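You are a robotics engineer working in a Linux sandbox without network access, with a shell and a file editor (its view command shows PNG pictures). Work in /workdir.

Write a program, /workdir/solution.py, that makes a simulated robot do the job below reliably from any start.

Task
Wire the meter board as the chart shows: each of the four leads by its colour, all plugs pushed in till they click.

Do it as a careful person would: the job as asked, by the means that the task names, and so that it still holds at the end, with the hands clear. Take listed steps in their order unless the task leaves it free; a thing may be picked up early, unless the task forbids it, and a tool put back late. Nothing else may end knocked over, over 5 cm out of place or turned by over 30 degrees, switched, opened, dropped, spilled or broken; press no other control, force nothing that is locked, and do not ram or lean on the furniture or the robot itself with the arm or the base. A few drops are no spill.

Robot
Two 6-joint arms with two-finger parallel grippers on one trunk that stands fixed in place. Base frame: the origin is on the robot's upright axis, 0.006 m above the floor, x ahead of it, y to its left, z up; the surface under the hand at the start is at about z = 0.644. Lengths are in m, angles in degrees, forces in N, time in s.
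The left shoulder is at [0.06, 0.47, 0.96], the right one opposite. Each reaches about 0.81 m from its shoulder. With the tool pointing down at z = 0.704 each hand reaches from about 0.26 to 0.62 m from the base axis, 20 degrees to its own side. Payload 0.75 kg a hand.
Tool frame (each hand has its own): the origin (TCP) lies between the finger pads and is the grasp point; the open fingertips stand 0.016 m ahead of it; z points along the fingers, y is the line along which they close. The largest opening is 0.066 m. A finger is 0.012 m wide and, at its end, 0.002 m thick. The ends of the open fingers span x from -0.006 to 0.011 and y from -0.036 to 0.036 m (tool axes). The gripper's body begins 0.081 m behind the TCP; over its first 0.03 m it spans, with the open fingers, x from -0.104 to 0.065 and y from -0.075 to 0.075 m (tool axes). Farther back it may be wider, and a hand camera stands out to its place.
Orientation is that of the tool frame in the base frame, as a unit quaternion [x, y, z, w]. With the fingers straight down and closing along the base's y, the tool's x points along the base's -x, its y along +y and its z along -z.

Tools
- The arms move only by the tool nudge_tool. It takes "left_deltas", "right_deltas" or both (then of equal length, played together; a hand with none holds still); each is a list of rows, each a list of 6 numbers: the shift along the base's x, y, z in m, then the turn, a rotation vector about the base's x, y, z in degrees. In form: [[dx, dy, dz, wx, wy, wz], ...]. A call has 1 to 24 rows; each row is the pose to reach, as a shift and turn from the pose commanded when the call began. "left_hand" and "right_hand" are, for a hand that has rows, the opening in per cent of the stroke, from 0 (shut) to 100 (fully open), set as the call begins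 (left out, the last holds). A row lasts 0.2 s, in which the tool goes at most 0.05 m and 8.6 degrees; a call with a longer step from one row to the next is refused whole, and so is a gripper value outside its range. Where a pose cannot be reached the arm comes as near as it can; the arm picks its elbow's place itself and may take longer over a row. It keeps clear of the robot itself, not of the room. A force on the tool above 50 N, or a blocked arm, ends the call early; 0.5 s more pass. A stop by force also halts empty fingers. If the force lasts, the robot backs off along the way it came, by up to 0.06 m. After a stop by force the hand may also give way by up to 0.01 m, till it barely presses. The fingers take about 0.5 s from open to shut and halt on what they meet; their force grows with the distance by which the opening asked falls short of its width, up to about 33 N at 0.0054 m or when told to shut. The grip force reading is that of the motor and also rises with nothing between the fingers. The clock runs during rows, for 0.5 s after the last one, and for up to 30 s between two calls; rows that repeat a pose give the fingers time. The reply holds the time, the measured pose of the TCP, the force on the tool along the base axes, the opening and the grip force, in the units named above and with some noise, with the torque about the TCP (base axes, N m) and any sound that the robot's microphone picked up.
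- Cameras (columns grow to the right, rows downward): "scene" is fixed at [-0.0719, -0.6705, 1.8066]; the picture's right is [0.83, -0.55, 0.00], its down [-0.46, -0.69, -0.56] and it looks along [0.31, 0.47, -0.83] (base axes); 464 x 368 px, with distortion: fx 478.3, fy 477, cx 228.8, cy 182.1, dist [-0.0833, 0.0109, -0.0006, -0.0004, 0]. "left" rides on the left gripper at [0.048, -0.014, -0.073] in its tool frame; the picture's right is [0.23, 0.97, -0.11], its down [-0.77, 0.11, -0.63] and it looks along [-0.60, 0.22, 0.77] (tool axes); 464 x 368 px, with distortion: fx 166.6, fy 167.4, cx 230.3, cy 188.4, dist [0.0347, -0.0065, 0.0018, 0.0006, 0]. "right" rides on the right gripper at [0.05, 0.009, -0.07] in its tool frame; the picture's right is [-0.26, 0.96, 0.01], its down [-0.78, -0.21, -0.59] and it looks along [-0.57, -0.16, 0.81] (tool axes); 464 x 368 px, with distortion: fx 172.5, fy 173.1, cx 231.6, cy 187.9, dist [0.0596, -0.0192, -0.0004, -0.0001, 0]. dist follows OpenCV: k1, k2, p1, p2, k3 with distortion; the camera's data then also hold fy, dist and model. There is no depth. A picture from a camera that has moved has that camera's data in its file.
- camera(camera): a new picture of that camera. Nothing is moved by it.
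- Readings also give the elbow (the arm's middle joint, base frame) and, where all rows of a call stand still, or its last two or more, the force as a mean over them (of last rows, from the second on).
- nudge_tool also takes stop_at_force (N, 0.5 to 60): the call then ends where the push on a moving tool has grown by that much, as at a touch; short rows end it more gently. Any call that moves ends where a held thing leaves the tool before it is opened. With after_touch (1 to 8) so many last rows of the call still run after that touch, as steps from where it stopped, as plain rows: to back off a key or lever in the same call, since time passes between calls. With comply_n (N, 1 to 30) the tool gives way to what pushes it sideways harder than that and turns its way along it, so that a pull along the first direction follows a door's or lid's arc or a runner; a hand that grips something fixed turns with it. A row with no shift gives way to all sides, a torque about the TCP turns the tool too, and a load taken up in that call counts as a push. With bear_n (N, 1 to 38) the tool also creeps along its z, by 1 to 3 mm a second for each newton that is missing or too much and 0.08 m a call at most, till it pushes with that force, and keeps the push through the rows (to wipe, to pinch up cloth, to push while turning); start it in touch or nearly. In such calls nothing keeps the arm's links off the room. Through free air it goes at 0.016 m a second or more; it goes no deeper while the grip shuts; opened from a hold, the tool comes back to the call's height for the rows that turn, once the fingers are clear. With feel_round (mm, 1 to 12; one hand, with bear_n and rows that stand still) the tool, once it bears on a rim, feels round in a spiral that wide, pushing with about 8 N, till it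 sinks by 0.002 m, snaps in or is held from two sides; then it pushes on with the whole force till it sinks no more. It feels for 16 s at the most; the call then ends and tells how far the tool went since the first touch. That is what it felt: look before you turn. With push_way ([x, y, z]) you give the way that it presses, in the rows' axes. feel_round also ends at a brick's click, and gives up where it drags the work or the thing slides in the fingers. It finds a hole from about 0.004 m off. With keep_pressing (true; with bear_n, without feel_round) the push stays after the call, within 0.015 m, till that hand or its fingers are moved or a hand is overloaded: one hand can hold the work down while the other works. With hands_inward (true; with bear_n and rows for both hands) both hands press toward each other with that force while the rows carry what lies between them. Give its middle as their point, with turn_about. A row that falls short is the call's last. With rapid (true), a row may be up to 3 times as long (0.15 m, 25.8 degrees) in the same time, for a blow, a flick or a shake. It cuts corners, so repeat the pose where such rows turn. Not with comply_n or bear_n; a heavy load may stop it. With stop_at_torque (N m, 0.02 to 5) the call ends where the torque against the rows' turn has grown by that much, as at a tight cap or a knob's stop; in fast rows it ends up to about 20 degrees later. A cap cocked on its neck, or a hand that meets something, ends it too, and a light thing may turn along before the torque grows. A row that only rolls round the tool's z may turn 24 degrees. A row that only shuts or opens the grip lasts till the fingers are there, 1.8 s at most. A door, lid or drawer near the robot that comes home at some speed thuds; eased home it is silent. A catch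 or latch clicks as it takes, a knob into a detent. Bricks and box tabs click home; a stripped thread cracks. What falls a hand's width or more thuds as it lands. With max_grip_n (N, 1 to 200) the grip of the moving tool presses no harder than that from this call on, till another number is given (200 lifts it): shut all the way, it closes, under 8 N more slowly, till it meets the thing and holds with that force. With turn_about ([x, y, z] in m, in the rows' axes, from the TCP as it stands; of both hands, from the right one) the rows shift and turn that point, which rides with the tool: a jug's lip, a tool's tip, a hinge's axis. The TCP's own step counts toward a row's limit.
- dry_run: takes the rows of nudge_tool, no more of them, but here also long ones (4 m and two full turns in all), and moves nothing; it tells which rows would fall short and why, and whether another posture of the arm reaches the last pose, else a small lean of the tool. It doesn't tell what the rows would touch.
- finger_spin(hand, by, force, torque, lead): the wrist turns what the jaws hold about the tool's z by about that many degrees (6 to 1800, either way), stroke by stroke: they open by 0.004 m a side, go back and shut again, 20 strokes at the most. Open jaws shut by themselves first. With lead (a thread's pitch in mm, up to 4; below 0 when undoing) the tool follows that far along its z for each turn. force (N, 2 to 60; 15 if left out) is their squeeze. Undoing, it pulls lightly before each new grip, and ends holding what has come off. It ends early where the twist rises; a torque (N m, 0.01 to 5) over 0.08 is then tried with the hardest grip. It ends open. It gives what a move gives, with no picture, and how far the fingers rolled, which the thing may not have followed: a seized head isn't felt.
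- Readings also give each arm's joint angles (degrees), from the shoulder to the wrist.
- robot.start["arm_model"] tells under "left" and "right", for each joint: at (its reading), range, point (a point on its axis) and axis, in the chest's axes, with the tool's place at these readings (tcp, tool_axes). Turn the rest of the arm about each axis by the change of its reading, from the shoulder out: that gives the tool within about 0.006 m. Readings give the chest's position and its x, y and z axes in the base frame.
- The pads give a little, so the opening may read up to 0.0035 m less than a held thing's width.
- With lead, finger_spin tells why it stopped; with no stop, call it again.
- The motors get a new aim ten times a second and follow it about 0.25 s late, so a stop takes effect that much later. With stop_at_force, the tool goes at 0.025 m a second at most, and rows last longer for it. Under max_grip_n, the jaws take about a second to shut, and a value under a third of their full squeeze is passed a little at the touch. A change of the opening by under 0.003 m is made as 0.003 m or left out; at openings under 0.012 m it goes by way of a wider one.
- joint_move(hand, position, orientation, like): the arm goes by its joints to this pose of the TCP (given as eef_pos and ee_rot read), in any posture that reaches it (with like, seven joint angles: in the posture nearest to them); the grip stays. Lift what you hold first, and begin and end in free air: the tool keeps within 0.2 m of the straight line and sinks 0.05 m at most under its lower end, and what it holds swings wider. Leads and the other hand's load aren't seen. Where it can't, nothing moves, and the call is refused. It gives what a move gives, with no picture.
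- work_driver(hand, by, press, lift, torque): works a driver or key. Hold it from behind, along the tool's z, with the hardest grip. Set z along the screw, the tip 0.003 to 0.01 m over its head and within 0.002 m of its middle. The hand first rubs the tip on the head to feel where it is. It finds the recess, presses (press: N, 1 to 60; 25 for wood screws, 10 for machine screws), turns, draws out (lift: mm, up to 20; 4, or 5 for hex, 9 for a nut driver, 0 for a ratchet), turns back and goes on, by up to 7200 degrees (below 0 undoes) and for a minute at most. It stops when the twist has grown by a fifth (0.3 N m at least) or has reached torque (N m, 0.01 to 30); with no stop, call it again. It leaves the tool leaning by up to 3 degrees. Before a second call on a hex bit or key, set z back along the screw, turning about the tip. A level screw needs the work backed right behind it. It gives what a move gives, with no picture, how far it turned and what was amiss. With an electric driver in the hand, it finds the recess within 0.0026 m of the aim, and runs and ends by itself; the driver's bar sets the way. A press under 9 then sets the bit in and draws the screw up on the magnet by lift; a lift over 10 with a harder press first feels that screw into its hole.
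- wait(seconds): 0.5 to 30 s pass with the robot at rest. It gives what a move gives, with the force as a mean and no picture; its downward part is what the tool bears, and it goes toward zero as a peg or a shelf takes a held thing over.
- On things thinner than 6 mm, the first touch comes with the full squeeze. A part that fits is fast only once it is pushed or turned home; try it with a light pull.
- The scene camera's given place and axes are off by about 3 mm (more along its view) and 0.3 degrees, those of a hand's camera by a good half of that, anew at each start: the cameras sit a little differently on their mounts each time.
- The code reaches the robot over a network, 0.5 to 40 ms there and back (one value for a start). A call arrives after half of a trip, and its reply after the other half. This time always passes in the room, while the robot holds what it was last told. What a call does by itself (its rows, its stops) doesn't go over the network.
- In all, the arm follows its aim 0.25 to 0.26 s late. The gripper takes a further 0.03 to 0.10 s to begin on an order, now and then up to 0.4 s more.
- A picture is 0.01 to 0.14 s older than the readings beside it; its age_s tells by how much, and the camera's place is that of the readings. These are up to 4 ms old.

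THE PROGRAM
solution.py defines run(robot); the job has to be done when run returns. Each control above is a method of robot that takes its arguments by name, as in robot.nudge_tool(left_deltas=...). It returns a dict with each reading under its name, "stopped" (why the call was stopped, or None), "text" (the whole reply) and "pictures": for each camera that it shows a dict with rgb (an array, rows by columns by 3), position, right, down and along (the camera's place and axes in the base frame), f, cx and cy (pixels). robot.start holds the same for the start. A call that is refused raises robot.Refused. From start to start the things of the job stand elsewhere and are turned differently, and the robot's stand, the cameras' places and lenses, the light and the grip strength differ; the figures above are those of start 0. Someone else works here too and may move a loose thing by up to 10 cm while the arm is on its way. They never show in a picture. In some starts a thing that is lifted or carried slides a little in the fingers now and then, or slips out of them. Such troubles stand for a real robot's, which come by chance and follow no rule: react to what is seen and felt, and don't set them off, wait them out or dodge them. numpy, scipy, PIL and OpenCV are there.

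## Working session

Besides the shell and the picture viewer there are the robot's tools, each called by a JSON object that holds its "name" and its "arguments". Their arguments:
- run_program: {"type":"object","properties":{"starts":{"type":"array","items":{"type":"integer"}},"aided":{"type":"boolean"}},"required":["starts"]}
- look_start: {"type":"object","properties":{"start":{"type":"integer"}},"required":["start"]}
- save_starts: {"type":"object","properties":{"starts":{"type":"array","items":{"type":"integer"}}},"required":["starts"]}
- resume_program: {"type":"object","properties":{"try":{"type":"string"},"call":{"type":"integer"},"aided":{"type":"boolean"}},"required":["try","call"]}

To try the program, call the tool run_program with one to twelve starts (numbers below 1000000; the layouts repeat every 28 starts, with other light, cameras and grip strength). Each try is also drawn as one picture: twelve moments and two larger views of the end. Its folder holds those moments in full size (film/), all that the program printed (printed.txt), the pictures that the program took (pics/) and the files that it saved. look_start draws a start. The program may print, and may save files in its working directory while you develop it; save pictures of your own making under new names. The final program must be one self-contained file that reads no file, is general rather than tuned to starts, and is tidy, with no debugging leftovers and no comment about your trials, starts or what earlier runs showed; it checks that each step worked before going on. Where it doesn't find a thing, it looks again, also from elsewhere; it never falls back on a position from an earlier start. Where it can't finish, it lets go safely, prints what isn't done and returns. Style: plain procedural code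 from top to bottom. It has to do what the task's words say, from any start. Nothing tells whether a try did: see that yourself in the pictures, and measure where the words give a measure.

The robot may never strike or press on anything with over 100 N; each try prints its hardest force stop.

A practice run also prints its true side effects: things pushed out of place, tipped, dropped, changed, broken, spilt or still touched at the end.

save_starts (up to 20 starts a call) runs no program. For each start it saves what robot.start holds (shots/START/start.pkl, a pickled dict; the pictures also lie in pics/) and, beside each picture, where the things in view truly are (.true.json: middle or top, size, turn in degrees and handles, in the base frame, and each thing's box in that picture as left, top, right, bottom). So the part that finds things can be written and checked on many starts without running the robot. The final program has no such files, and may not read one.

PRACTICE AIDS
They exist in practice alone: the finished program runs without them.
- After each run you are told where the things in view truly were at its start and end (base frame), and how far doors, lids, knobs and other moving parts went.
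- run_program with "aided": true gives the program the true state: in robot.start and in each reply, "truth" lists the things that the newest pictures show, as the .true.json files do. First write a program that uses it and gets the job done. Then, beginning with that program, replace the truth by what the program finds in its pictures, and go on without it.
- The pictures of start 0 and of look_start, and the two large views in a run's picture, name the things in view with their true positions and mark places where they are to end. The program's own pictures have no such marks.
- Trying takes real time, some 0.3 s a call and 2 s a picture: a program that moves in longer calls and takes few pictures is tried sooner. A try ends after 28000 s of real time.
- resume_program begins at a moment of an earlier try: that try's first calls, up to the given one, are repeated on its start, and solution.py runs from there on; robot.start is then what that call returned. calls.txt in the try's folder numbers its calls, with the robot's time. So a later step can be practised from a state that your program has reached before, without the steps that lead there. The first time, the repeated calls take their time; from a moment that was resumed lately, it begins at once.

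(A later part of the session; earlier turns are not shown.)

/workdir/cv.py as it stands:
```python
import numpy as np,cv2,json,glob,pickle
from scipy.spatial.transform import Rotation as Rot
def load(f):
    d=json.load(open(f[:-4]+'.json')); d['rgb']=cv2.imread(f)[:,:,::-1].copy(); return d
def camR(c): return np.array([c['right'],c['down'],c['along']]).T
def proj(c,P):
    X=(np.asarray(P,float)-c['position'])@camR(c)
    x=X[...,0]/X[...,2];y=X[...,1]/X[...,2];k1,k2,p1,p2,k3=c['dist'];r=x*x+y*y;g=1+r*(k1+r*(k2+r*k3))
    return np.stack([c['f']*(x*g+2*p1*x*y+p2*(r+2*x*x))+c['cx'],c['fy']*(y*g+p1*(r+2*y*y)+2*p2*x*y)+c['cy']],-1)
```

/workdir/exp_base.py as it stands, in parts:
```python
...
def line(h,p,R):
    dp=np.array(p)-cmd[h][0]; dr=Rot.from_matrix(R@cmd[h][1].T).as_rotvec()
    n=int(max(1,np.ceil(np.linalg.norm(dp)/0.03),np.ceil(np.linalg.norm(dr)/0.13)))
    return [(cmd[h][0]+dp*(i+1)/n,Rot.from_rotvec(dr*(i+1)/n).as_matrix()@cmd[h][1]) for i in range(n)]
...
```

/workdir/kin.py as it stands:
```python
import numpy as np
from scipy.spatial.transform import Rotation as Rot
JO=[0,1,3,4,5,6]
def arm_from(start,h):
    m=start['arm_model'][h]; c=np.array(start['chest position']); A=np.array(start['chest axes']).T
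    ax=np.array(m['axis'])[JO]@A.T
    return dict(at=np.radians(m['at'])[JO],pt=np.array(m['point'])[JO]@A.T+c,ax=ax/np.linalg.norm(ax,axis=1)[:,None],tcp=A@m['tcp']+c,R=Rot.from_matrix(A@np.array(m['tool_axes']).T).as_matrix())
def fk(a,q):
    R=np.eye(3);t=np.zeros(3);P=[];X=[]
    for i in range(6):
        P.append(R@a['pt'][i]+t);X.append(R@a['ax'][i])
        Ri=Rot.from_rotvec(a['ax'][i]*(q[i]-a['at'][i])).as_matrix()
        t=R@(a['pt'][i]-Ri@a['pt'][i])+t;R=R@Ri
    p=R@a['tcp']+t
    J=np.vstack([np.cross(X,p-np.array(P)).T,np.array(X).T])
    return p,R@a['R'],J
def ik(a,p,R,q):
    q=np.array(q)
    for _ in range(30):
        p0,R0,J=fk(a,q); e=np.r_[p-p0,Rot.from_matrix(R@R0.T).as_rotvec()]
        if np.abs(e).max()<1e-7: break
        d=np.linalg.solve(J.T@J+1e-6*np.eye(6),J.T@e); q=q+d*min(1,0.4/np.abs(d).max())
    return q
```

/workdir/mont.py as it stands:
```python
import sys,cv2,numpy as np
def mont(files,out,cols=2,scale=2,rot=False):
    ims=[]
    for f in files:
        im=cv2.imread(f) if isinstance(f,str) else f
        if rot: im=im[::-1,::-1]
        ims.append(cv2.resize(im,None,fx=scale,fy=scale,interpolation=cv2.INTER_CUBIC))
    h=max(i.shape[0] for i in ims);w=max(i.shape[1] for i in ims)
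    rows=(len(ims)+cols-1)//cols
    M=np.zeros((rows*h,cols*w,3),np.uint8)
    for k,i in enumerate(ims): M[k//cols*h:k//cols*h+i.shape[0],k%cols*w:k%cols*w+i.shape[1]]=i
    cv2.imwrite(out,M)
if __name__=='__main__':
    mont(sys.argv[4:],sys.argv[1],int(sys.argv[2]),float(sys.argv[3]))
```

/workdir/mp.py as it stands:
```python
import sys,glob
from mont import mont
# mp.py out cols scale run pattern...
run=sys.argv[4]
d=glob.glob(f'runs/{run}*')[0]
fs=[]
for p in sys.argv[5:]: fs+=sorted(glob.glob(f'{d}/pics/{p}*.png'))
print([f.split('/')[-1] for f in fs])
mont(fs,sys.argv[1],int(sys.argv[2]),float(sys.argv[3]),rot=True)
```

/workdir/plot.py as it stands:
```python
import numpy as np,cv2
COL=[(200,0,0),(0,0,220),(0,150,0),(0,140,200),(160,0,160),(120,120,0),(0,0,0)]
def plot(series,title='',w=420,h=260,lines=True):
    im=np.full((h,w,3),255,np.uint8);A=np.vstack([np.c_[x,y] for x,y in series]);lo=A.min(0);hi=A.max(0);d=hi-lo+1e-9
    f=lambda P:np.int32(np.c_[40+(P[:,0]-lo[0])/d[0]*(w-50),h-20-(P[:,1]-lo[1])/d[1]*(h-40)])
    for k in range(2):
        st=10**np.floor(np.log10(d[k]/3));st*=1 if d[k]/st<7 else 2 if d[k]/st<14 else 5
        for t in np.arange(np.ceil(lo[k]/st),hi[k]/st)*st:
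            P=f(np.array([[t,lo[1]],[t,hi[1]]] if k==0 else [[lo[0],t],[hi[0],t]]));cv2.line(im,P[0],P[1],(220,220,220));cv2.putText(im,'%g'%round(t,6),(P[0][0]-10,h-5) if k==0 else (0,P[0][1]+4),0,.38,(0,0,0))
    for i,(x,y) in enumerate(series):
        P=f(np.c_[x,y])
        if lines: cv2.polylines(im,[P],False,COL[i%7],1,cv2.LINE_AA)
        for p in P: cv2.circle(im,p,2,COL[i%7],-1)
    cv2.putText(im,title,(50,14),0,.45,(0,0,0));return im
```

```bash
cd /workdir; grep -v ^poke runs/008_start0/out.txt | grep -v -E "^(left|right|chest|time)" | cut -c1-260; python3 - <<'E'
import numpy as np
from plot import plot
from mont import mont
D={}
for l in open('runs/008_start0/out.txt'):
    if l.startswith('poke'): w=l.split();D.setdefault(w[1],[]).append(list(map(float,w[2:])))
ims=[]
for k,d in D.items():
    d=np.array(d);dep=d[:,8];i=dep>np.median(dep)+1
    print(k,'err',(d[:,3:5]-d[:,:2]).mean(0),(d[:,3:5]-d[:,:2]).std(0),(d[:,6:8]-d[:,:2]).mean(0),(d[:,6:8]-d[:,:2]).std(0))
    ims+=[plot([(d[:,8],d[:,11]),(d[:,5],d[:,11]*0)],k+' F vs depth',lines=False),plot([(d[~i,6],d[~i,7]),(d[i,6],d[i,7])],'at +1',lines=False),plot([(d[~i,9],d[~i,10]),(d[i,9],d[i,10])],'final',lines=False)]
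mont(ims,'v/a.png',3,1)
E
```

```text
sync [ 0.19  2.19 -0.26 -0.05  0.34  0.28] 1.6
sync [-0.25  0.07 -0.18  0.4   0.22 -0.57] 2.7
edges [[-0.12  0.09  0.62 -0.39 -0.21  0.26]
 [ 0.35  2.44 -0.3   0.18  0.5   0.29]
 [-0.27  0.16  0.89 -0.26 -0.63 -0.17]
 [-0.    2.35 -0.02  0.36  0.19 -0.44]]
above [399.8 226.2 683.6] F [-4.4, 3.6, 3.2] w 0.0329 0.1 []
down [401.1 227.  662.7] F [-3.5, 3.1, 5.3] w 0.0329 0.1 [([0.402, 0.228, 0.651], 23.0, 90, [0.644, 0.657])]
closed [401.6 226.9 662.5] F [-5.0, 2.9, 4.5] w 0.0136 32.3 [([0.403, 0.225, 0.651], 22.0, 90, [0.645, 0.658])]
lift [400.6 227.2 701.3] F [5.4, -3.0, -6.3] w 0.0136 33.1 [([0.402, 0.225, 0.69], 23.0, 90, [0.683, 0.697])]
edges [[-0.29  0.17  0.55 -0.08 -0.12 -0.31]
 [ 0.22  2.42 -0.01  0.1   0.36  0.31]
 [-0.24  0.02  0.79 -0.12 -0.05 -0.23]
 [ 0.19  2.73 -0.43  0.02  0.54  0.11]]
pre [444.4 208.4 688.9] F [-5.0, 4.2, 2.8] w 0.0136 33.2 [([0.446, 0.206, 0.677], -2.0, 90, [0.671, 0.684])]
push0 [467.  205.8 690.2] F [-12.1, 7.9, 9.3] w 0.0136 33.1 [([0.469, 0.204, 0.679], -2.0, 90, [0.673, 0.686])]
   >> ['heard: snap']
push4 [470.1 205.9 690.4] F [-14.2, 5.2, 9.6] w 0.0136 33.3 [([0.472, 0.204, 0.679], -2.0, 90, [0.673, 0.686])]
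push8 [470.3 205.8 690.4] F [-27.6, 8.7, 13.5] w 0.0136 32.6 [([0.472, 0.204, 0.679], -2.0, 89, [0.672, 0.686])]
push12 [470.5 205.5 690.5] F [-32.7, 10.8, 14.0] w 0.0136 32.4 [([0.472, 0.204, 0.68], -2.0, 88, [0.672, 0.687])]
push16 [470.4 205.4 690.5] F [-39.2, 13.9, 13.2] w 0.0136 33.1 [([0.471, 0.204, 0.68], -2.0, 88, [0.672, 0.687])]
   >> ['stops so far: 1, the hardest at 50 N', 'stopped in row 1 (left hand): the force on the tool passed its limit at 50 N (the readings are from after the stop); the commanded pose is now the measured one']
push20 [469.6 206.  691. ] F [-0.1, 0.9, 6.9] w 0.0136 32.6 [([0.471, 0.204, 0.68], -2.0, 88, [0.672, 0.687])]
stops so far: 1, the hardest at 50 N
stopped in row 1 (left hand): the force on the tool passed its limit at 50 N (the readings are from after the stop); the commanded pose is now the measured one
['stopped', 'text', 'time_s', 'left_eef_pos', 'left_ee_rot', 'left_ft_force', 'left_ft_torque', 'left_gripper_width', 'left_grip_force', 'left_joint angles', 'left_elbow', 'right_eef_pos', 'right_ee_rot', 'right_ft_force', 'right_ft_torque', 'right_gripper_wid
   >> ['stops so far: 1, the hardest at 50 N']
   >> ['stops so far: 1, the hardest at 50 N']
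open [469.4 204.4 691. ] F [0.6, -1.2, -2.8] w 0.0294 0.0 [([0.471, 0.204, 0.68], -2.0, 89, [0.673, 0.687])]
   >> ['stops so far: 1, the hardest at 50 N']
away [464.3 199.5 739.8] F [7.9, -5.0, -4.9] w 0.0297 0.1 []
   >> ['stops so far: 1, the hardest at 50 N']
   >> ['stops so far: 1, the hardest at 50 N']
   >> ['stops so far: 1, the hardest at 50 N']
   >> ['stops so far: 1, the hardest at 50 N']
   >> ['stops so far: 1, the hardest at 50 N']
   >> ['stops so far: 1, the hardest at 50 N']
   >> ['stops so far: 1, the hardest at 50 N']
edges [[-0.04 -0.29  0.8  -0.91 -0.31  0.26]
 [ 0.12  1.63  0.6  -0.59 -0.63  0.65]
 [-0.08 -0.52  1.2  -0.76 -0.68  0.29]
 [ 0.12  1.96  0.02 -0.41  0.07  0.41]]
   >> ['stops so far: 1, the hardest at 50 N']
above [339.3 -82.7 682.5] F [-4.0, -6.1, 5.3] w 0.0329 0.1 []
   >> ['stops so far: 1, the hardest at 50 N']
down [340.3 -83.6 662.3] F [-3.9, -6.1, 3.8] w 0.0329 0.1 [([0.342, -0.083, 0.65], -16.0, 90, [0.644, 0.656])]
   >> ['stops so far: 1, the hardest at 50 N']
closed [341.6 -81.8 662.4] F [0.1, 0.0, 1.6] w 0.011 32.9 [([0.341, -0.085, 0.65], -18.0, 90, [0.644, 0.657])]
   >> ['stops so far: 1, the hardest at 50 N']
lift [340.8 -81.3 702.5] F [3.7, 7.4, -6.2] w 0.011 33.3 [([0.34, -0.084, 0.69], -18.0, 90, [0.684, 0.697])]
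   >> ['stops so far: 1, the hardest at 50 N']
   >> ['stops so far: 1, the hardest at 50 N']
   >> ['stops so far: 1, the hardest at 50 N']
   >> ['stops so far: 1, the hardest at 50 N']
   >> ['stops so far: 1, the hardest at 50 N']
edges [[-0.3  -0.42  0.98  0.04 -0.83 -0.4 ]
 [-0.    1.88 -0.11  0.37  0.04 -0.24]
 [-0.16 -0.3   1.07 -0.35 -0.96  0.07]
 [-0.04  1.93 -0.2   0.13  0.11 -0.1 ]]
   >> ['stops so far: 1, the hardest at 50 N']
pre [ 435.5 -140.5  691.6] F [-5.2, -5.9, 2.9] w 0.0108 32.5 [([0.435, -0.144, 0.679], -3.0, 90, [0.673, 0.686])]
   >> ['stops so far: 1, the hardest at 50 N']
   >> ['stops so far: 1, the hardest at 50 N']
   >> ['stops so far: 1, the hardest at 50 N']
   >> ['stops so far: 1, the hardest at 50 N']
   >> ['stops so far: 1, the hardest at 50 N']
   >> ['stops so far: 1, the hardest at 50 N']
   >> ['stops so far: 1, the hardest at 50 N']
   >> ['stops so far: 1, the hardest at 50 N']
   >> ['stops so far: 1, the hardest at 50 N']
   >> ['stops so far: 1, the hardest at 50 N']
   >> ['stops so far: 1, the hardest at 50 N']
   >> ['stops so far: 1, the hardest at 50 N']
   >> ['stops so far: 1, the hardest at 50 N']
   >> ['stops so far: 1, the hardest at 50 N']
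   >> ['stops so far: 1, the hardest at 50 N']
   >> ['stops so far: 1, the hardest at 50 N']
   >> ['stops so far: 1, the hardest at 50 N']
   >> ['stops so far: 1, the hardest at 50 N']
   >> ['stops so far: 1, the hardest at 50 N']
   >> ['stops so far: 1, the hardest at 50 N']
   >> ['stops so far: 1, the hardest at 50 N']
   >> ['stops so far: 1, the hardest at 50 N']
   >> ['stops so far: 1, the hardest at 50 N']
   >> ['stops so far: 1, the hardest at 50 N']
   >> ['stops so far: 1, the hardest at 50 N']
   >> ['stops so far: 1, the hardest at 50 N']
   >> ['stops so far: 1, the hardest at 50 N']
   >> ['stops so far: 1, the hardest at 50 N']
   >> ['stops so far: 1, the hardest at 50 N']
   >> ['stops so far: 1, the hardest at 50 N']
   >> ['stops so far: 1, the hardest at 50 N']
   >> ['stops so far: 1, the hardest at 50 N']
   >> ['stops so far: 1, the hardest at 50 N']
   >> ['stops so far: 1, the hardest at 50 N']
   >> ['stops so far: 1, the hardest at 50 N']
   >> ['stops so far: 1, the hardest at 50 N']
   >> ['stops so far: 1, the hardest at 50 N']
   >> ['stops so far: 1, the hardest at 50 N']
   >> ['stops so far: 1, the hardest at 50 N']
   >> ['stops so far: 1, the hardest at 50 N']
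   >> ['stops so far: 1, the hardest at 50 N']
   >> ['stops so far: 1, the hardest at 50 N']
   >> ['stops so far: 1, the hardest at 50 N']
   >> ['stops so far: 1, the hardest at 50 N']
   >> ['stops so far: 1, the hardest at 50 N']
   >> ['stops so far: 1, the hardest at 50 N']
   >> ['stops so far: 1, the hardest at 50 N']
   >> ['stops so far: 1, the hardest at 50 N']
   >> ['stops so far: 1, the hardest at 50 N']
   >> ['stops so far: 1, the hardest at 50 N']
   >> ['stops so far: 1, the hardest at 50 N']
   >> ['stops so far: 1, the hardest at 50 N']
   >> ['stops so far: 1, the hardest at 50 N']
   >> ['stops so far: 1, the hardest at 50 N']
   >> ['stops so far: 1, the hardest at 50 N']
   >> ['stops so far: 1, the hardest at 50 N']
   >> ['stops so far: 1, the hardest at 50 N']
   >> ['stops so far: 1, the hardest at 50 N']
   >> ['stops so far: 1, the hardest at 50 N']
   >> ['stops so far: 1, the hardest at 50 N']
   >> ['stops so far: 1, the hardest at 50 N']
   >> ['stops so far: 1, the hardest at 50 N']
   >> ['stops so far: 1, the hardest at 50 N']
   >> ['stops so far: 1, the hardest at 50 N']
   >> ['stops so far: 1, the hardest at 50 N']
   >> ['stops so far: 1, the hardest at 50 N']
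   >> ['stops so far: 1, the hardest at 50 N']
   >> ['stops so far: 1, the hardest at 50 N']
   >> ['stops so far: 1, the hardest at 50 N']
   >> ['stops so far: 1, the hardest at 50 N']
   >> ['stops so far: 1, the hardest at 50 N']
   >> ['stops so far: 1, the hardest at 50 N']
   >> ['stops so far: 1, the hardest at 50 N']
   >> ['stops so far: 1, the hardest at 50 N']
   >> ['stops so far: 1, the hardest at 50 N']
   >> ['stops so far: 1, the hardest at 50 N']
   >> ['stops so far: 1, the hardest at 50 N']
   >> ['stops so far: 1, the hardest at 50 N']
   >> ['stops so far: 1, the hardest at 50 N']
   >> ['stops so far: 1, the hardest at 50 N']
   >> ['stops so far: 1, the hardest at 50 N']
   >> ['stops so far: 1, the hardest at 50 N']
   >> ['stops so far: 1, the hardest at 50 N']
   >> ['stops so far: 1, the hardest at 50 N']
   >> ['stops so far: 1, the hardest at 50 N']
   >> ['stops so far: 1, the hardest at 50 N']
   >> ['stops so far: 1, the hardest at 50 N']
   >> ['stops so far: 1, the hardest at 50 N']
   >> ['stops so far: 1, the hardest at 50 N']
   >> ['stops so far: 1, the hardest at 50 N']
   >> ['stops so far: 1, the hardest at 50 N']
   >> ['stops so far: 1, the hardest at 50 N']
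   >> ['stops so far: 1, the hardest at 50 N']
   >> ['stops so far: 1, the hardest at 50 N']
   >> ['stops so far: 1, the hardest at 50 N']
   >> ['stops so far: 1, the hardest at 50 N']
   >> ['stops so far: 1, the hardest at 50 N']
   >> ['stops so far: 1, the hardest at 50 N']
   >> ['stops so far: 1, the hardest at 50 N']
   >> ['stops so far: 1, the hardest at 50 N']
   >> ['stops so far: 1, the hardest at 50 N']
   >> ['stops so far: 1, the hardest at 50 N']
   >> ['stops so far: 1, the hardest at 50 N']
   >> ['stops so far: 1, the hardest at 50 N']
   >> ['stops so far: 1, the hardest at 50 N']
   >> ['stops so far: 1, the hardest at 50 N']
   >> ['stops so far: 1, the hardest at 50 N']
   >> ['stops so far: 1, the hardest at 50 N']
   >> ['stops so far: 1, the hardest at 50 N']
   >> ['stops so far: 1, the hardest at 50 N']
   >> ['stops so far: 1, the hardest at 50 N']
   >> ['stops so far: 1, the hardest at 50 N']
   >> ['stops so far: 1, the hardest at 50 N']
   >> ['stops so far: 1, the hardest at 50 N']
   >> ['stops so far: 1, the hardest at 50 N']
   >> ['stops so far: 1, the hardest at 50 N']
   >> ['stops so far: 1, the hardest at 50 N']
   >> ['stops so far: 1, the hardest at 50 N']
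   >> ['stops so far: 1, the hardest at 50 N']
   >> ['stops so far: 1, the hardest at 50 N']
   >> ['stops so far: 1, the hardest at 50 N']
   >> ['stops so far: 1, the hardest at 50 N']
   >> ['stops so far: 1, the hardest at 50 N']
   >> ['stops so far: 1, the hardest at 50 N']
   >> ['stops so far: 1, the hardest at 50 N']
   >> ['stops so far: 1, the hardest at 50 N']
   >> ['stops so far: 1, the hardest at 50 N']
   >> ['stops so far: 1, the hardest at 50 N']
   >> ['stops so far: 1, the hardest at 50 N']
   >> ['stops so far: 1, the hardest at 50 N']
   >> ['stops so far: 1, the hardest at 50 N']
   >> ['stops so far: 1, the hardest at 50 N']
   >> ['stops so far: 1, the hardest at 50 N']
   >> ['stops so far: 1, the hardest at 50 N']
   >> ['stops so far: 1, the hardest at 50 N']
   >> ['stops so far: 1, the hardest at 50 N']
   >> ['stops so far: 1, the hardest at 50 N']
   >> ['stops so far: 1, the hardest at 50 N']
   >> ['stops so far: 1, the hardest at 50 N']
   >> ['stops so far: 1, the hardest at 50 N']
   >> ['stops so far: 1, the hardest at 50 N']
   >> ['stops so far: 1, the hardest at 50 N']
   >> ['stops so far: 1, the hardest at 50 N']
   >> ['stops so far: 1, the hardest at 50 N']
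   >> ['stops so far: 1, the hardest at 50 N']
   >> ['stops so far: 1, the hardest at 50 N']
   >> ['stops so far: 1, the hardest at 50 N']
   >> ['stops so far: 1, the hardest at 50 N']
   >> ['stops so far: 1, the hardest at 50 N']
   >> ['stops so far: 1, the hardest at 50 N']
   >> ['stops so far: 1, the hardest at 50 N']
   >> ['stops so far: 1, the hardest at 50 N']
   >> ['stops so far: 1, the hardest at 50 N']
   >> ['stops so far: 1, the hardest at 50 N']
   >> ['stops so far: 1, the hardest at 50 N']
   >> ['stops so far: 1, the hardest at 50 N']
   >> ['stops so far: 1, the hardest at 50 N']
   >> ['stops so far: 1, the hardest at 50 N']
   >> ['stops so far: 1, the hardest at 50 N']
   >> ['stops so far: 1, the hardest at 50 N']
   >> ['stops so far: 1, the hardest at 50 N']
   >> ['stops so far: 1, the hardest at 50 N']
   >> ['stops so far: 1, the hardest at 50 N']
   >> ['stops so far: 1, the hardest at 50 N']
   >> ['stops so far: 1, the hardest at 50 N']
   >> ['stops so far: 1, the hardest at 50 N']
   >> ['stops so far: 1, the hardest at 50 N']
   >> ['stops so far: 1, the hardest at 50 N']
   >> ['stops so far: 1, the hardest at 50 N']
   >> ['stops so far: 1, the hardest at 50 N']
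   >> ['stops so far: 1, the hardest at 50 N']
   >> ['stops so far: 1, the hardest at 50 N']
   >> ['stops so far: 1, the hardest at 50 N']
   >> ['stops so far: 1, the hardest at 50 N']
   >> ['stops so far: 1, the hardest at 50 N']
   >> ['stops so far: 1, the hardest at 50 N']
   >> ['stops so far: 1, the hardest at 50 N']
   >> ['stops so far: 1, the hardest at 50 N']
   >> ['stops so far: 1, the hardest at 50 N']
   >> ['stops so far: 1, the hardest at 50 N']
   >> ['stops so far: 1, the hardest at 50 N']
   >> ['stops so far: 1, the hardest at 50 N']
   >> ['stops so far: 1, the hardest at 50 N']
   >> ['stops so far: 1, the hardest at 50 N']
   >> ['stops so far: 1, the hardest at 50 N']
   >> ['stops so far: 1, the hardest at 50 N']
   >> ['stops so far: 1, the hardest at 50 N']
   >> ['stops so far: 1, the hardest at 50 N']
   >> ['stops so far: 1, the hardest at 50 N']
   >> ['stops so far: 1, the hardest at 50 N']
   >> ['stops so far: 1, the hardest at 50 N']
   >> ['stops so far: 1, the hardest at 50 N']
   >> ['stops so far: 1, the hardest at 50 N']
   >> ['stops so far: 1, the hardest at 50 N']
   >> ['stops so far: 1, the hardest at 50 N']
   >> ['stops so far: 1, the hardest at 50 N']
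   >> ['stops so far: 1, the hardest at 50 N']
   >> ['stops so far: 1, the hardest at 50 N']
   >> ['stops so far: 1, the hardest at 50 N']
   >> ['stops so far: 1, the hardest at 50 N']
   >> ['stops so far: 1, the hardest at 50 N']
   >> ['stops so far: 1, the hardest at 50 N']
   >> ['stops so far: 1, the hardest at 50 N']
   >> ['stops so far: 1, the hardest at 50 N']
   >> ['stops so far: 1, the hardest at 50 N']
   >> ['stops so far: 1, the hardest at 50 N']
   >> ['stops so far: 1, the hardest at 50 N']
   >> ['stops so far: 1, the hardest at 50 N']
   >> ['stops so far: 1, the hardest at 50 N']
   >> ['stops so far: 1, the hardest at 50 N']
   >> ['stops so far: 1, the hardest at 50 N']
   >> ['stops so far: 1, the hardest at 50 N']
   >> ['stops so far: 1, the hardest at 50 N']
   >> ['stops so far: 1, the hardest at 50 N']
   >> ['stops so far: 1, the hardest at 50 N']
   >> ['stops so far: 1, the hardest at 50 N']
   >> ['stops so far: 1, the hardest at 50 N']
   >> ['stops so far: 1, the hardest at 50 N']
   >> ['stops so far: 1, the hardest at 50 N']
   >> ['stops so far: 1, the hardest at 50 N']
   >> ['stops so far: 1, the hardest at 50 N']
   >> ['stops so far: 1, the hardest at 50 N']
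   >> ['stops so far: 1, the hardest at 50 N']
   >> ['stops so far: 1, the hardest at 50 N']
   >> ['stops so far: 1, the hardest at 50 N']
   >> ['stops so far: 1, the hardest at 50 N']
   >> ['stops so far: 1, the hardest at 50 N']
   >> ['stops so far: 1, the hardest at 50 N']
   >> ['stops so far: 1, the hardest at 50 N']
   >> ['stops so far: 1, the hardest at 50 N']
   >> ['stops so far: 1, the hardest at 50 N']
   >> ['stops so far: 1, the hardest at 50 N']
   >> ['stops so far: 1, the hardest at 50 N']
   >> ['stops so far: 1, the hardest at 50 N']
   >> ['stops so far: 1, the hardest at 50 N']
   >> ['stops so far: 1, the hardest at 50 N']
   >> ['stops so far: 1, the hardest at 50 N']
   >> ['stops so far: 1, the hardest at 50 N']
   >> ['stops so far: 1, the hardest at 50 N']
   >> ['stops so far: 1, the hardest at 50 N']
   >> ['stops so far: 1, the hardest at 50 N']
   >> ['stops so far: 1, the hardest at 50 N']
   >> ['stops so far: 1, the hardest at 50 N']
   >> ['stops so far: 1, the hardest at 50 N']
   >> ['stops so far: 1, the hardest at 50 N']
   >> ['stops so far: 1, the hardest at 50 N']
   >> ['stops so far: 1, the hardest at 50 N']
   >> ['stops so far: 1, the hardest at 50 N']
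   >> ['stops so far: 1, the hardest at 50 N']
   >> ['stops so far: 1, the hardest at 50 N']
   >> ['stops so far: 1, the hardest at 50 N']
   >> ['stops so far: 1, the hardest at 50 N']
   >> ['stops so far: 1, the hardest at 50 N']
   >> ['stops so far: 1, the hardest at 50 N']
push0 [ 451.5 -140.9  690.4] F [-6.9, -3.7, 4.9] w 0.0108 33.3 [([0.451, -0.144, 0.678], -2.0, 91, [0.672, 0.685])]
   >> ['stops so far: 1, the hardest at 50 N']
push4 [ 451.6 -140.9  690.4] F [-10.9, -3.5, 3.6] w 0.0108 33.4 [([0.451, -0.144, 0.678], -2.0, 91, [0.672, 0.685])]
   >> ['stops so far: 1, the hardest at 50 N']
push8 [ 453.5 -139.4  690.9] F [-9.7, -0.8, 2.3] w 0.0108 32.9 [([0.453, -0.143, 0.679], -1.0, 91, [0.673, 0.685])]
   >> ['stops so far: 1, the hardest at 50 N']
push12 [ 456.6 -139.4  690.9] F [-12.4, -0.7, 0.6] w 0.0108 32.9 [([0.456, -0.143, 0.679], -1.0, 91, [0.673, 0.685])]
   >> ['heard: snap', 'stops so far: 1, the hardest at 50 N']
push16 [ 459.3 -139.4  691.2] F [-16.5, -0.4, 0.7] w 0.0108 32.9 [([0.459, -0.143, 0.679], -1.0, 91, [0.672, 0.685])]
   >> ['stops so far: 1, the hardest at 50 N']
push20 [ 459.6 -139.3  691. ] F [-26.0, -0.5, 1.7] w 0.0108 33.0 [([0.459, -0.143, 0.679], -1.0, 91, [0.672, 0.685])]
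   >> ['stops so far: 1, the hardest at 50 N']
push24 [ 459.8 -139.3  691.1] F [-31.8, -1.5, 6.1] w 0.0108 33.0 [([0.459, -0.143, 0.679], -1.0, 91, [0.673, 0.685])]
   >> ['stops so far: 1, the hardest at 50 N']
push28 [ 459.8 -139.4  690.7] F [-36.9, -1.9, 5.4] w 0.0108 33.6 [([0.459, -0.143, 0.679], -1.0, 91, [0.673, 0.685])]
   >> ['stops so far: 1, the hardest at 50 N']
push32 [ 460.  -139.3  690.8] F [-42.1, -4.1, 7.4] w 0.0108 32.8 [([0.459, -0.143, 0.679], -1.0, 90, [0.673, 0.685])]
yellow_n err [-0.538 -0.242] [0.76730437 0.94743654] [-0.752 -0.994] [0.73327757 0.89250434]
red_po err [-0.774 -0.328] [0.99615461 0.64499302] [-0.76  -0.724] [0.82316463 0.49134916]
```

View /workdir/v/a.png

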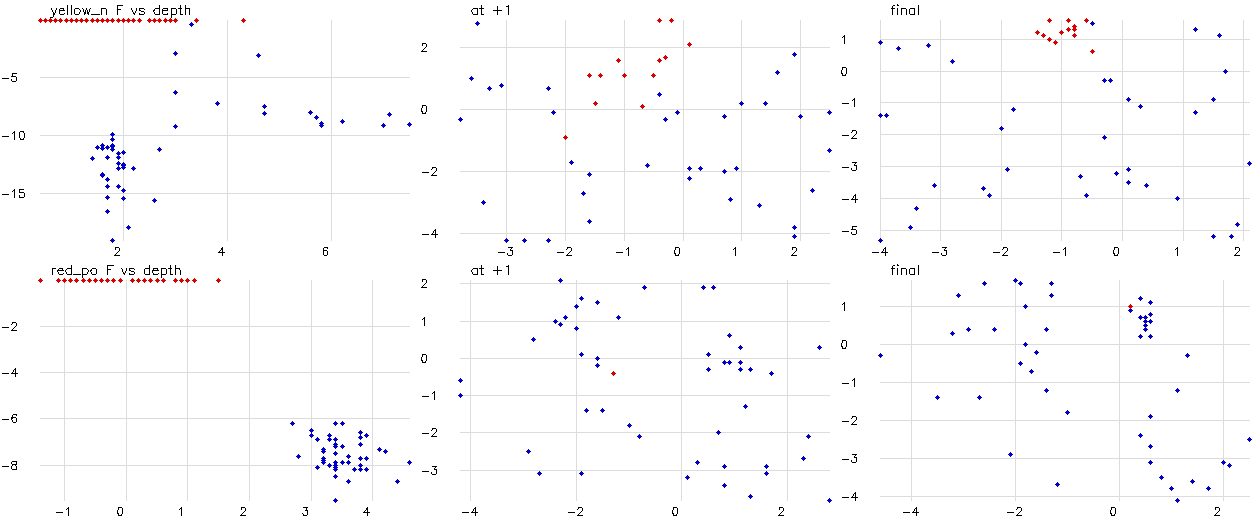

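```bash
cd /workdir
python3 - <<'E'
import json,numpy as np,cv2
for s in range(40):
    T={}
    for c in ['scene','left','right']:
        for t in json.load(open(f'shots/{s}/pics/000_{c}.true.json'))['things']: T[(t['name'],tuple(t['centre']))]=t
    pl=np.array([t['centre'][:2] for t in T.values() if 'plug' in t['name']])
    o=[(t['name'][-6:],t['centre'][:2],round(t['foot_top_z'][1]-t['foot_top_z'][0],2),round(float(np.linalg.norm(pl-t['centre'][:2],axis=1).min()),2)) for t in T.values() if not any(k in t['name'] for k in('plug','lead','chart')) and t['centre'][0]<0.64]
    if o: print(s,o)
from mont import mont
f=lambda n:np.uint8(255*(cv2.imread(n)/255.)**0.45)
mont([f('runs/004_start0/pics/004_left.png'),f('shots/1/pics/000_right.png')],'v/a.png',2,2,rot=True)
E
```

```text
22 [('carton', [0.514, 0.516], 0.17, 0.33)]
23 [('ng jar', [0.581, -0.564], 0.13, 0.35)]
```

View /workdir/v/a.png

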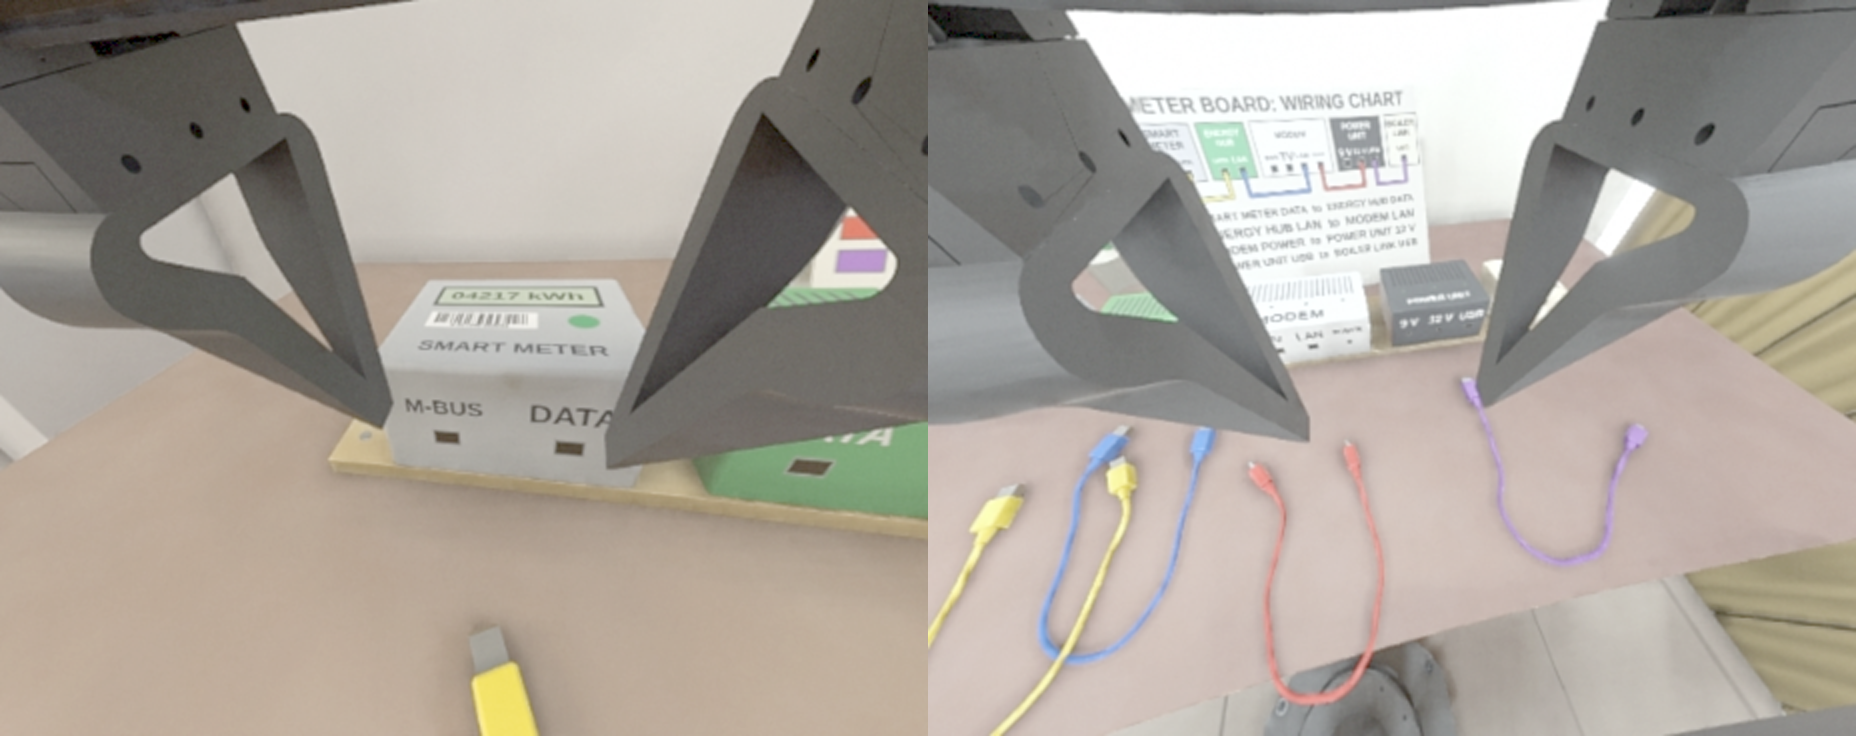

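```bash
cd /workdir; python3 - <<'E'
from cv import *
from mont import mont
acc={}
xs,zs=np.meshgrid(np.arange(-0.04,0.045,0.0002),np.arange(-0.085,0.025,0.0002))
for s in range(40):
    S=pickle.load(open(f'shots/{s}/start.pkl','rb'))
    for h in('left','right'):
        c=S['pictures'][h];m=S['arm_model'][h];Rt=np.array(m['tool_axes']).T;p=np.array(m['tcp'])+S['chest position']
        for sg in(1,-1):
            P=np.stack([xs,xs*0+sg*0.033,zs],-1)@Rt.T+p;uv=proj(c,P).astype(np.float32)
            g=cv2.remap(np.float32(c['rgb'].max(2)),uv[...,0],uv[...,1],cv2.INTER_LINEAR)
            acc.setdefault((h,sg),[]).append(g)
ims=[]
for k,v in acc.items():
    im=cv2.cvtColor(np.uint8(255*(np.mean(v,0)/255)**0.6),cv2.COLOR_GRAY2BGR)
    for x in range(-40,45,10): cv2.line(im,((x+40)*5,0),((x+40)*5,600),(0,160,0) if x else (0,0,255))
    for z in range(-80,25,10): cv2.line(im,(0,(z+85)*5),(600,(z+85)*5),(0,160,0) if z else (0,0,255))
    ims.append(im)
mont(ims,'v/a.png',4,1)
E
```

```text
(no output)
```

View /workdir/v/a.png

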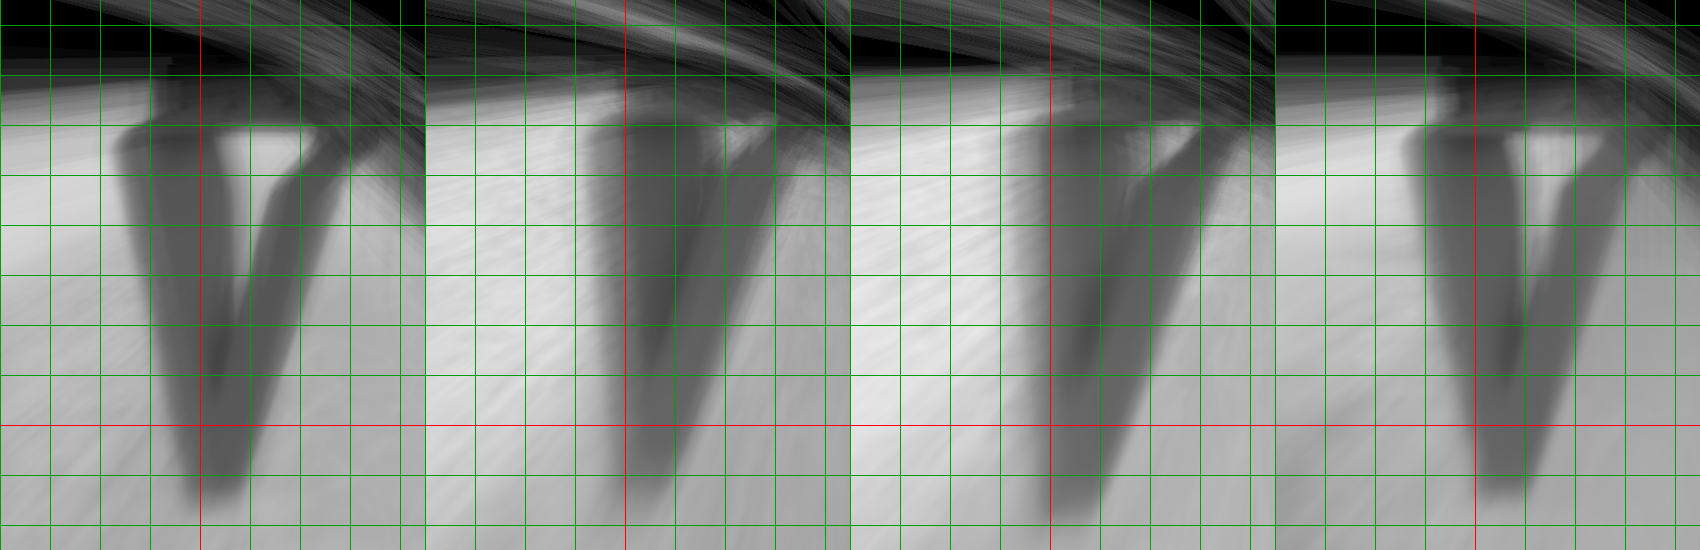

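```bash
cd /workdir; cat > fing.py <<'E'
from cv import *
from scipy.ndimage import map_coordinates as mc, gaussian_filter as gf
from scipy.optimize import least_squares
from mont import mont
np.set_printoptions(precision=2,suppress=True,linewidth=200)
C=[]
for s in range(40):
    S=pickle.load(open(f'shots/{s}/start.pkl','rb'))
    for h in('left','right'):
        c=dict(S['pictures'][h]);m=S['arm_model'][h];Rt=np.array(m['tool_axes']).T;p=np.array(m['tcp'])+S['chest position']
        c['right'],c['down'],c['along']=(Rt.T@camR(c)).T;c['position']=Rt.T@(c['position']-p);c['g']=c['rgb'].astype(float).mean(2);C.append(c)
G0=np.array([[-14,36,-48],[-2,33,13],[-1,33,15.5],[8,33,15.5],[10,33,13],[20,36,-22]],float)
def pts(G):
    P=[];D=[]
    for (a,b),n in zip(G.reshape(3,2,3),(14,5,10)):
        t=np.linspace(.1,.9,n)[:,None];P.append(a+(b-a)*t);D.append((b-a)+0*t)
    P=np.vstack(P)/1000;D=np.vstack(D)/1e5;return np.vstack([P,P*[1,-1,1]]),np.vstack([D,-D*[1,-1,1]])
def nrm(c,P,D):
    uv=proj(c,P);d=proj(c,P+D)-uv;d/=np.linalg.norm(d,axis=-1,keepdims=True);return uv,np.stack([d[...,1],-d[...,0]],-1)
G=G0.copy();T=np.zeros((80,3))
grid=np.stack(np.meshgrid(*[np.arange(-6,6.1,0.75)]*3),-1).reshape(-1,1,3)/1000
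for it in range(6):
    P,D=pts(G);O=[]
    for i,c in enumerate(C):
        if it in(0,2):
            uv,n=nrm(c,P-grid,D);g=gf(np.log(c['g']+10),1.2);f=lambda u:mc(g,[u[...,1],u[...,0]],order=1)
            T[i]=grid[np.clip(f(uv+2*n)-f(uv-2*n),-.7,.7).sum(1).argmax(),0]*1000
        uv,n=nrm(c,P-T[i]/1000,D);k=np.arange(-5,5.1,.25);u=uv[:,None]+k[:,None]*n[:,None];pr=np.gradient(mc(gf(c['g'],.7),[u[...,1],u[...,0]],order=3),axis=1)
        j=pr.argmax(1);w=np.maximum(pr-0.6*pr.max(1,keepdims=True),0)*(abs(k-k[j][:,None])<2)+1e-9;O.append((uv+n*((w*k).sum(1)/w.sum(1))[:,None],n*(pr.max(1)>1.5)[:,None]))
    def res(x):
        P,_=pts(x[:18].reshape(6,3));T=x[18:].reshape(-1,3)
        return np.concatenate([((proj(c,P-T[i]/1000)-O[i][0])*O[i][1]).sum(1)/0.5 for i,c in enumerate(C)]+[T.ravel()/2,(x[:18]-G0.ravel())/4,T.mean(0)*50])
    o=least_squares(res,np.r_[G.ravel(),T.ravel()],loss='soft_l1',max_nfev=6);G=o.x[:18].reshape(6,3);T=o.x[18:].reshape(-1,3)
    print(np.median(abs(o.fun[:80*58]))*.5,T.std(0),T[::2].mean(0),T[1::2].mean(0))
print(G,T[[0,1,2,3,16,17]])
E
python3 fing.py
```

```text
0.3954986912647489 [1.83 1.23 2.1 ] [ 1.62  0.53 -2.36] [-0.45  0.31 -2.55]
0.1470814164097221 [1.88 1.2  1.86] [ 1.33  0.43 -1.76] [-0.84  0.41 -1.96]
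0.14525172001145215 [1.84 1.17 1.48] [ 1.15  0.46 -1.2 ] [-1.    0.36 -1.49]
0.13428522694280143 [1.84 1.18 1.46] [0.91 0.55 0.05] [-1.25  0.28 -0.24]
0.1340242542516689 [1.83 1.18 1.47] [1.05 0.54 0.17] [-1.1   0.29 -0.12]
0.13572234620591656 [1.83 1.18 1.47] [1.08 0.51 0.15] [-1.08  0.31 -0.15]
[[-20.17  37.39 -47.19]
 [  0.84  31.67  12.27]
 [ -0.05  31.69  11.05]
 [  7.89  31.57  12.32]
 [  9.77  33.79  13.25]
 [ 16.92  47.96 -21.1 ]] [[ 2.1   0.11 -2.74]
 [ 1.3   0.45 -0.2 ]
 [-0.17  1.46 -0.69]
 [-2.16  1.33 -1.91]
 [ 0.53  0.08 -2.84]
 [ 0.42 -0.25 -0.53]]
```

```bash
cd /workdir; python3 - <<'E'
s=open('fing.py').read()
s=s.replace("G0=np.array([[-14,36,-48],[-2,33,13],[-1,33,15.5],[8,33,15.5],[10,33,13],[20,36,-22]],float)","G0=np.array([[-22,38,-46],[-2,33,13],[-1,33,15.5],[7,33,15.5],[9,35,14],[16,48,-20]],float);G0=np.vstack([G0,G0*[1,-1,1]]);SG=np.full((12,3),4.);SG[[2,3,8,9],1]=.02")
s=s.replace("G.reshape(3,2,3),(14,5,10)","G.reshape(6,2,3),(14,5,10)*2").replace("return np.vstack([P,P*[1,-1,1]]),np.vstack([D,-D*[1,-1,1]])","return P,D*np.sign(P[:,1:2])")
s=s.replace("x[:18].reshape(6,3)","x[:36].reshape(12,3)").replace("x[18:]","x[36:]").replace("(x[:18]-G0.ravel())/4,T.mean(0)*50","(x[:36]-G0.ravel())/SG.ravel(),T.mean(0)*50").replace("max_nfev=6","max_nfev=10").replace("range(6)","range(4)")
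open('fing.py','w').write(s)
E
python3 fing.py
```

```text
0.1221999198700014 [1.88 1.26 1.52] [ 0.85 -0.06  0.47] [-1.34  0.83  0.1 ]
0.12272148446965467 [1.86 1.27 1.53] [ 1.05 -0.14  0.31] [-1.07  0.81 -0.26]
0.12499996676030842 [1.84 1.26 1.55] [ 1.03 -0.18  0.7 ] [-1.05  0.75  0.03]
0.12173872405848618 [1.78 1.26 1.65] [ 0.91 -0.45  0.72] [-0.91  0.47 -0.69]
[[-23.82  38.98 -45.21]
 [ -3.11  33.25  13.39]
 [ -0.85  32.99  17.1 ]
 [  6.95  33.    17.05]
 [  8.81  35.46  14.17]
 [ 15.61  49.81 -19.4 ]
 [-22.21 -38.98 -45.37]
 [ -1.48 -33.41  13.06]
 [ -0.9  -33.    14.12]
 [  7.11 -33.    14.31]
 [  8.46 -36.81  14.7 ]
 [ 15.37 -50.87 -19.  ]] [[ 1.88 -0.89 -2.41]
 [ 1.59  0.46 -0.62]
 [-0.09  0.67 -0.53]
 [-1.98  1.33 -2.37]
 [ 0.3  -0.87 -2.28]
 [ 0.72 -0.1  -1.17]]
```

```bash
cd /workdir; python3 - <<'E'
s=open('fing.py').read()
s=s.replace("T.mean(0)*50]","T.mean(0)*50,50*(x[:18].reshape(6,3)-x[18:36].reshape(6,3)*[1,-1,1]).ravel()]").replace("print(G,","print(G[:6],")
open('fing.py','w').write(s)
E
python3 fing.py | tail -12; python3 - <<'E'
from cv import *
from plot import plot
from mont import mont
D={k:[] for k in 'brty'+'p'}
for s in range(40):
    for h in('left','right'):
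        c=load(f'shots/{s}/pics/000_{h}.png');hsv=cv2.cvtColor(np.float32(c['rgb']/255),cv2.COLOR_RGB2HSV);hsv[...,0]=(hsv[...,0]+40)%360-40
        for t in json.load(open(f'shots/{s}/pics/000_{h}.true.json'))['things']:
            if 'plug' in t['name'] and 'box' in t:
                l,u,r,b=t['box']
                if min(l,u)<6 or r>457 or b>361: continue
                P=hsv[u:b+1,l:r+1].reshape(-1,3);h0=dict(y=50,b=218,r=3,p=275)[t['name'][0]]
                sc=P[:,1]*P[:,2]*(abs(P[:,0]-h0)<30);D[t['name'][0]].append(np.median(P[sc>=0.75*sc.max()],0))
                D['t'].append(np.median(np.vstack([hsv[u-5,l:r],hsv[b+5,l:r],hsv[u:b,l-5],hsv[u:b,r+5]]),0))
D={k:np.array(v) for k,v in D.items()}
mont([plot([(d[:,0],d[:,1]) for d in D.values()],'S vs H',800,400,False),plot([(d[:,0],d[:,1]*d[:,2]) for d in D.values()],'chroma vs H',800,400,False)],'v/a.png',2,1)
E
```

```text
0.12341192612678606 [1.88 1.26 1.51] [ 1.09 -0.03  0.14] [-1.09  0.89 -0.14]
[[-22.61  38.93 -44.13]
 [ -2.35  33.34  13.07]
 [ -1.6   32.99  15.62]
 [  6.68  33.    15.68]
 [  8.59  36.15  14.54]
 [ 15.51  50.27 -19.13]] [[ 2.06 -0.48 -3.01]
 [ 1.45  0.91 -0.23]
 [ 0.05  1.1  -0.94]
 [-2.12  1.78 -1.95]
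 [ 0.49 -0.46 -2.85]
 [ 0.54  0.32 -0.66]]
```

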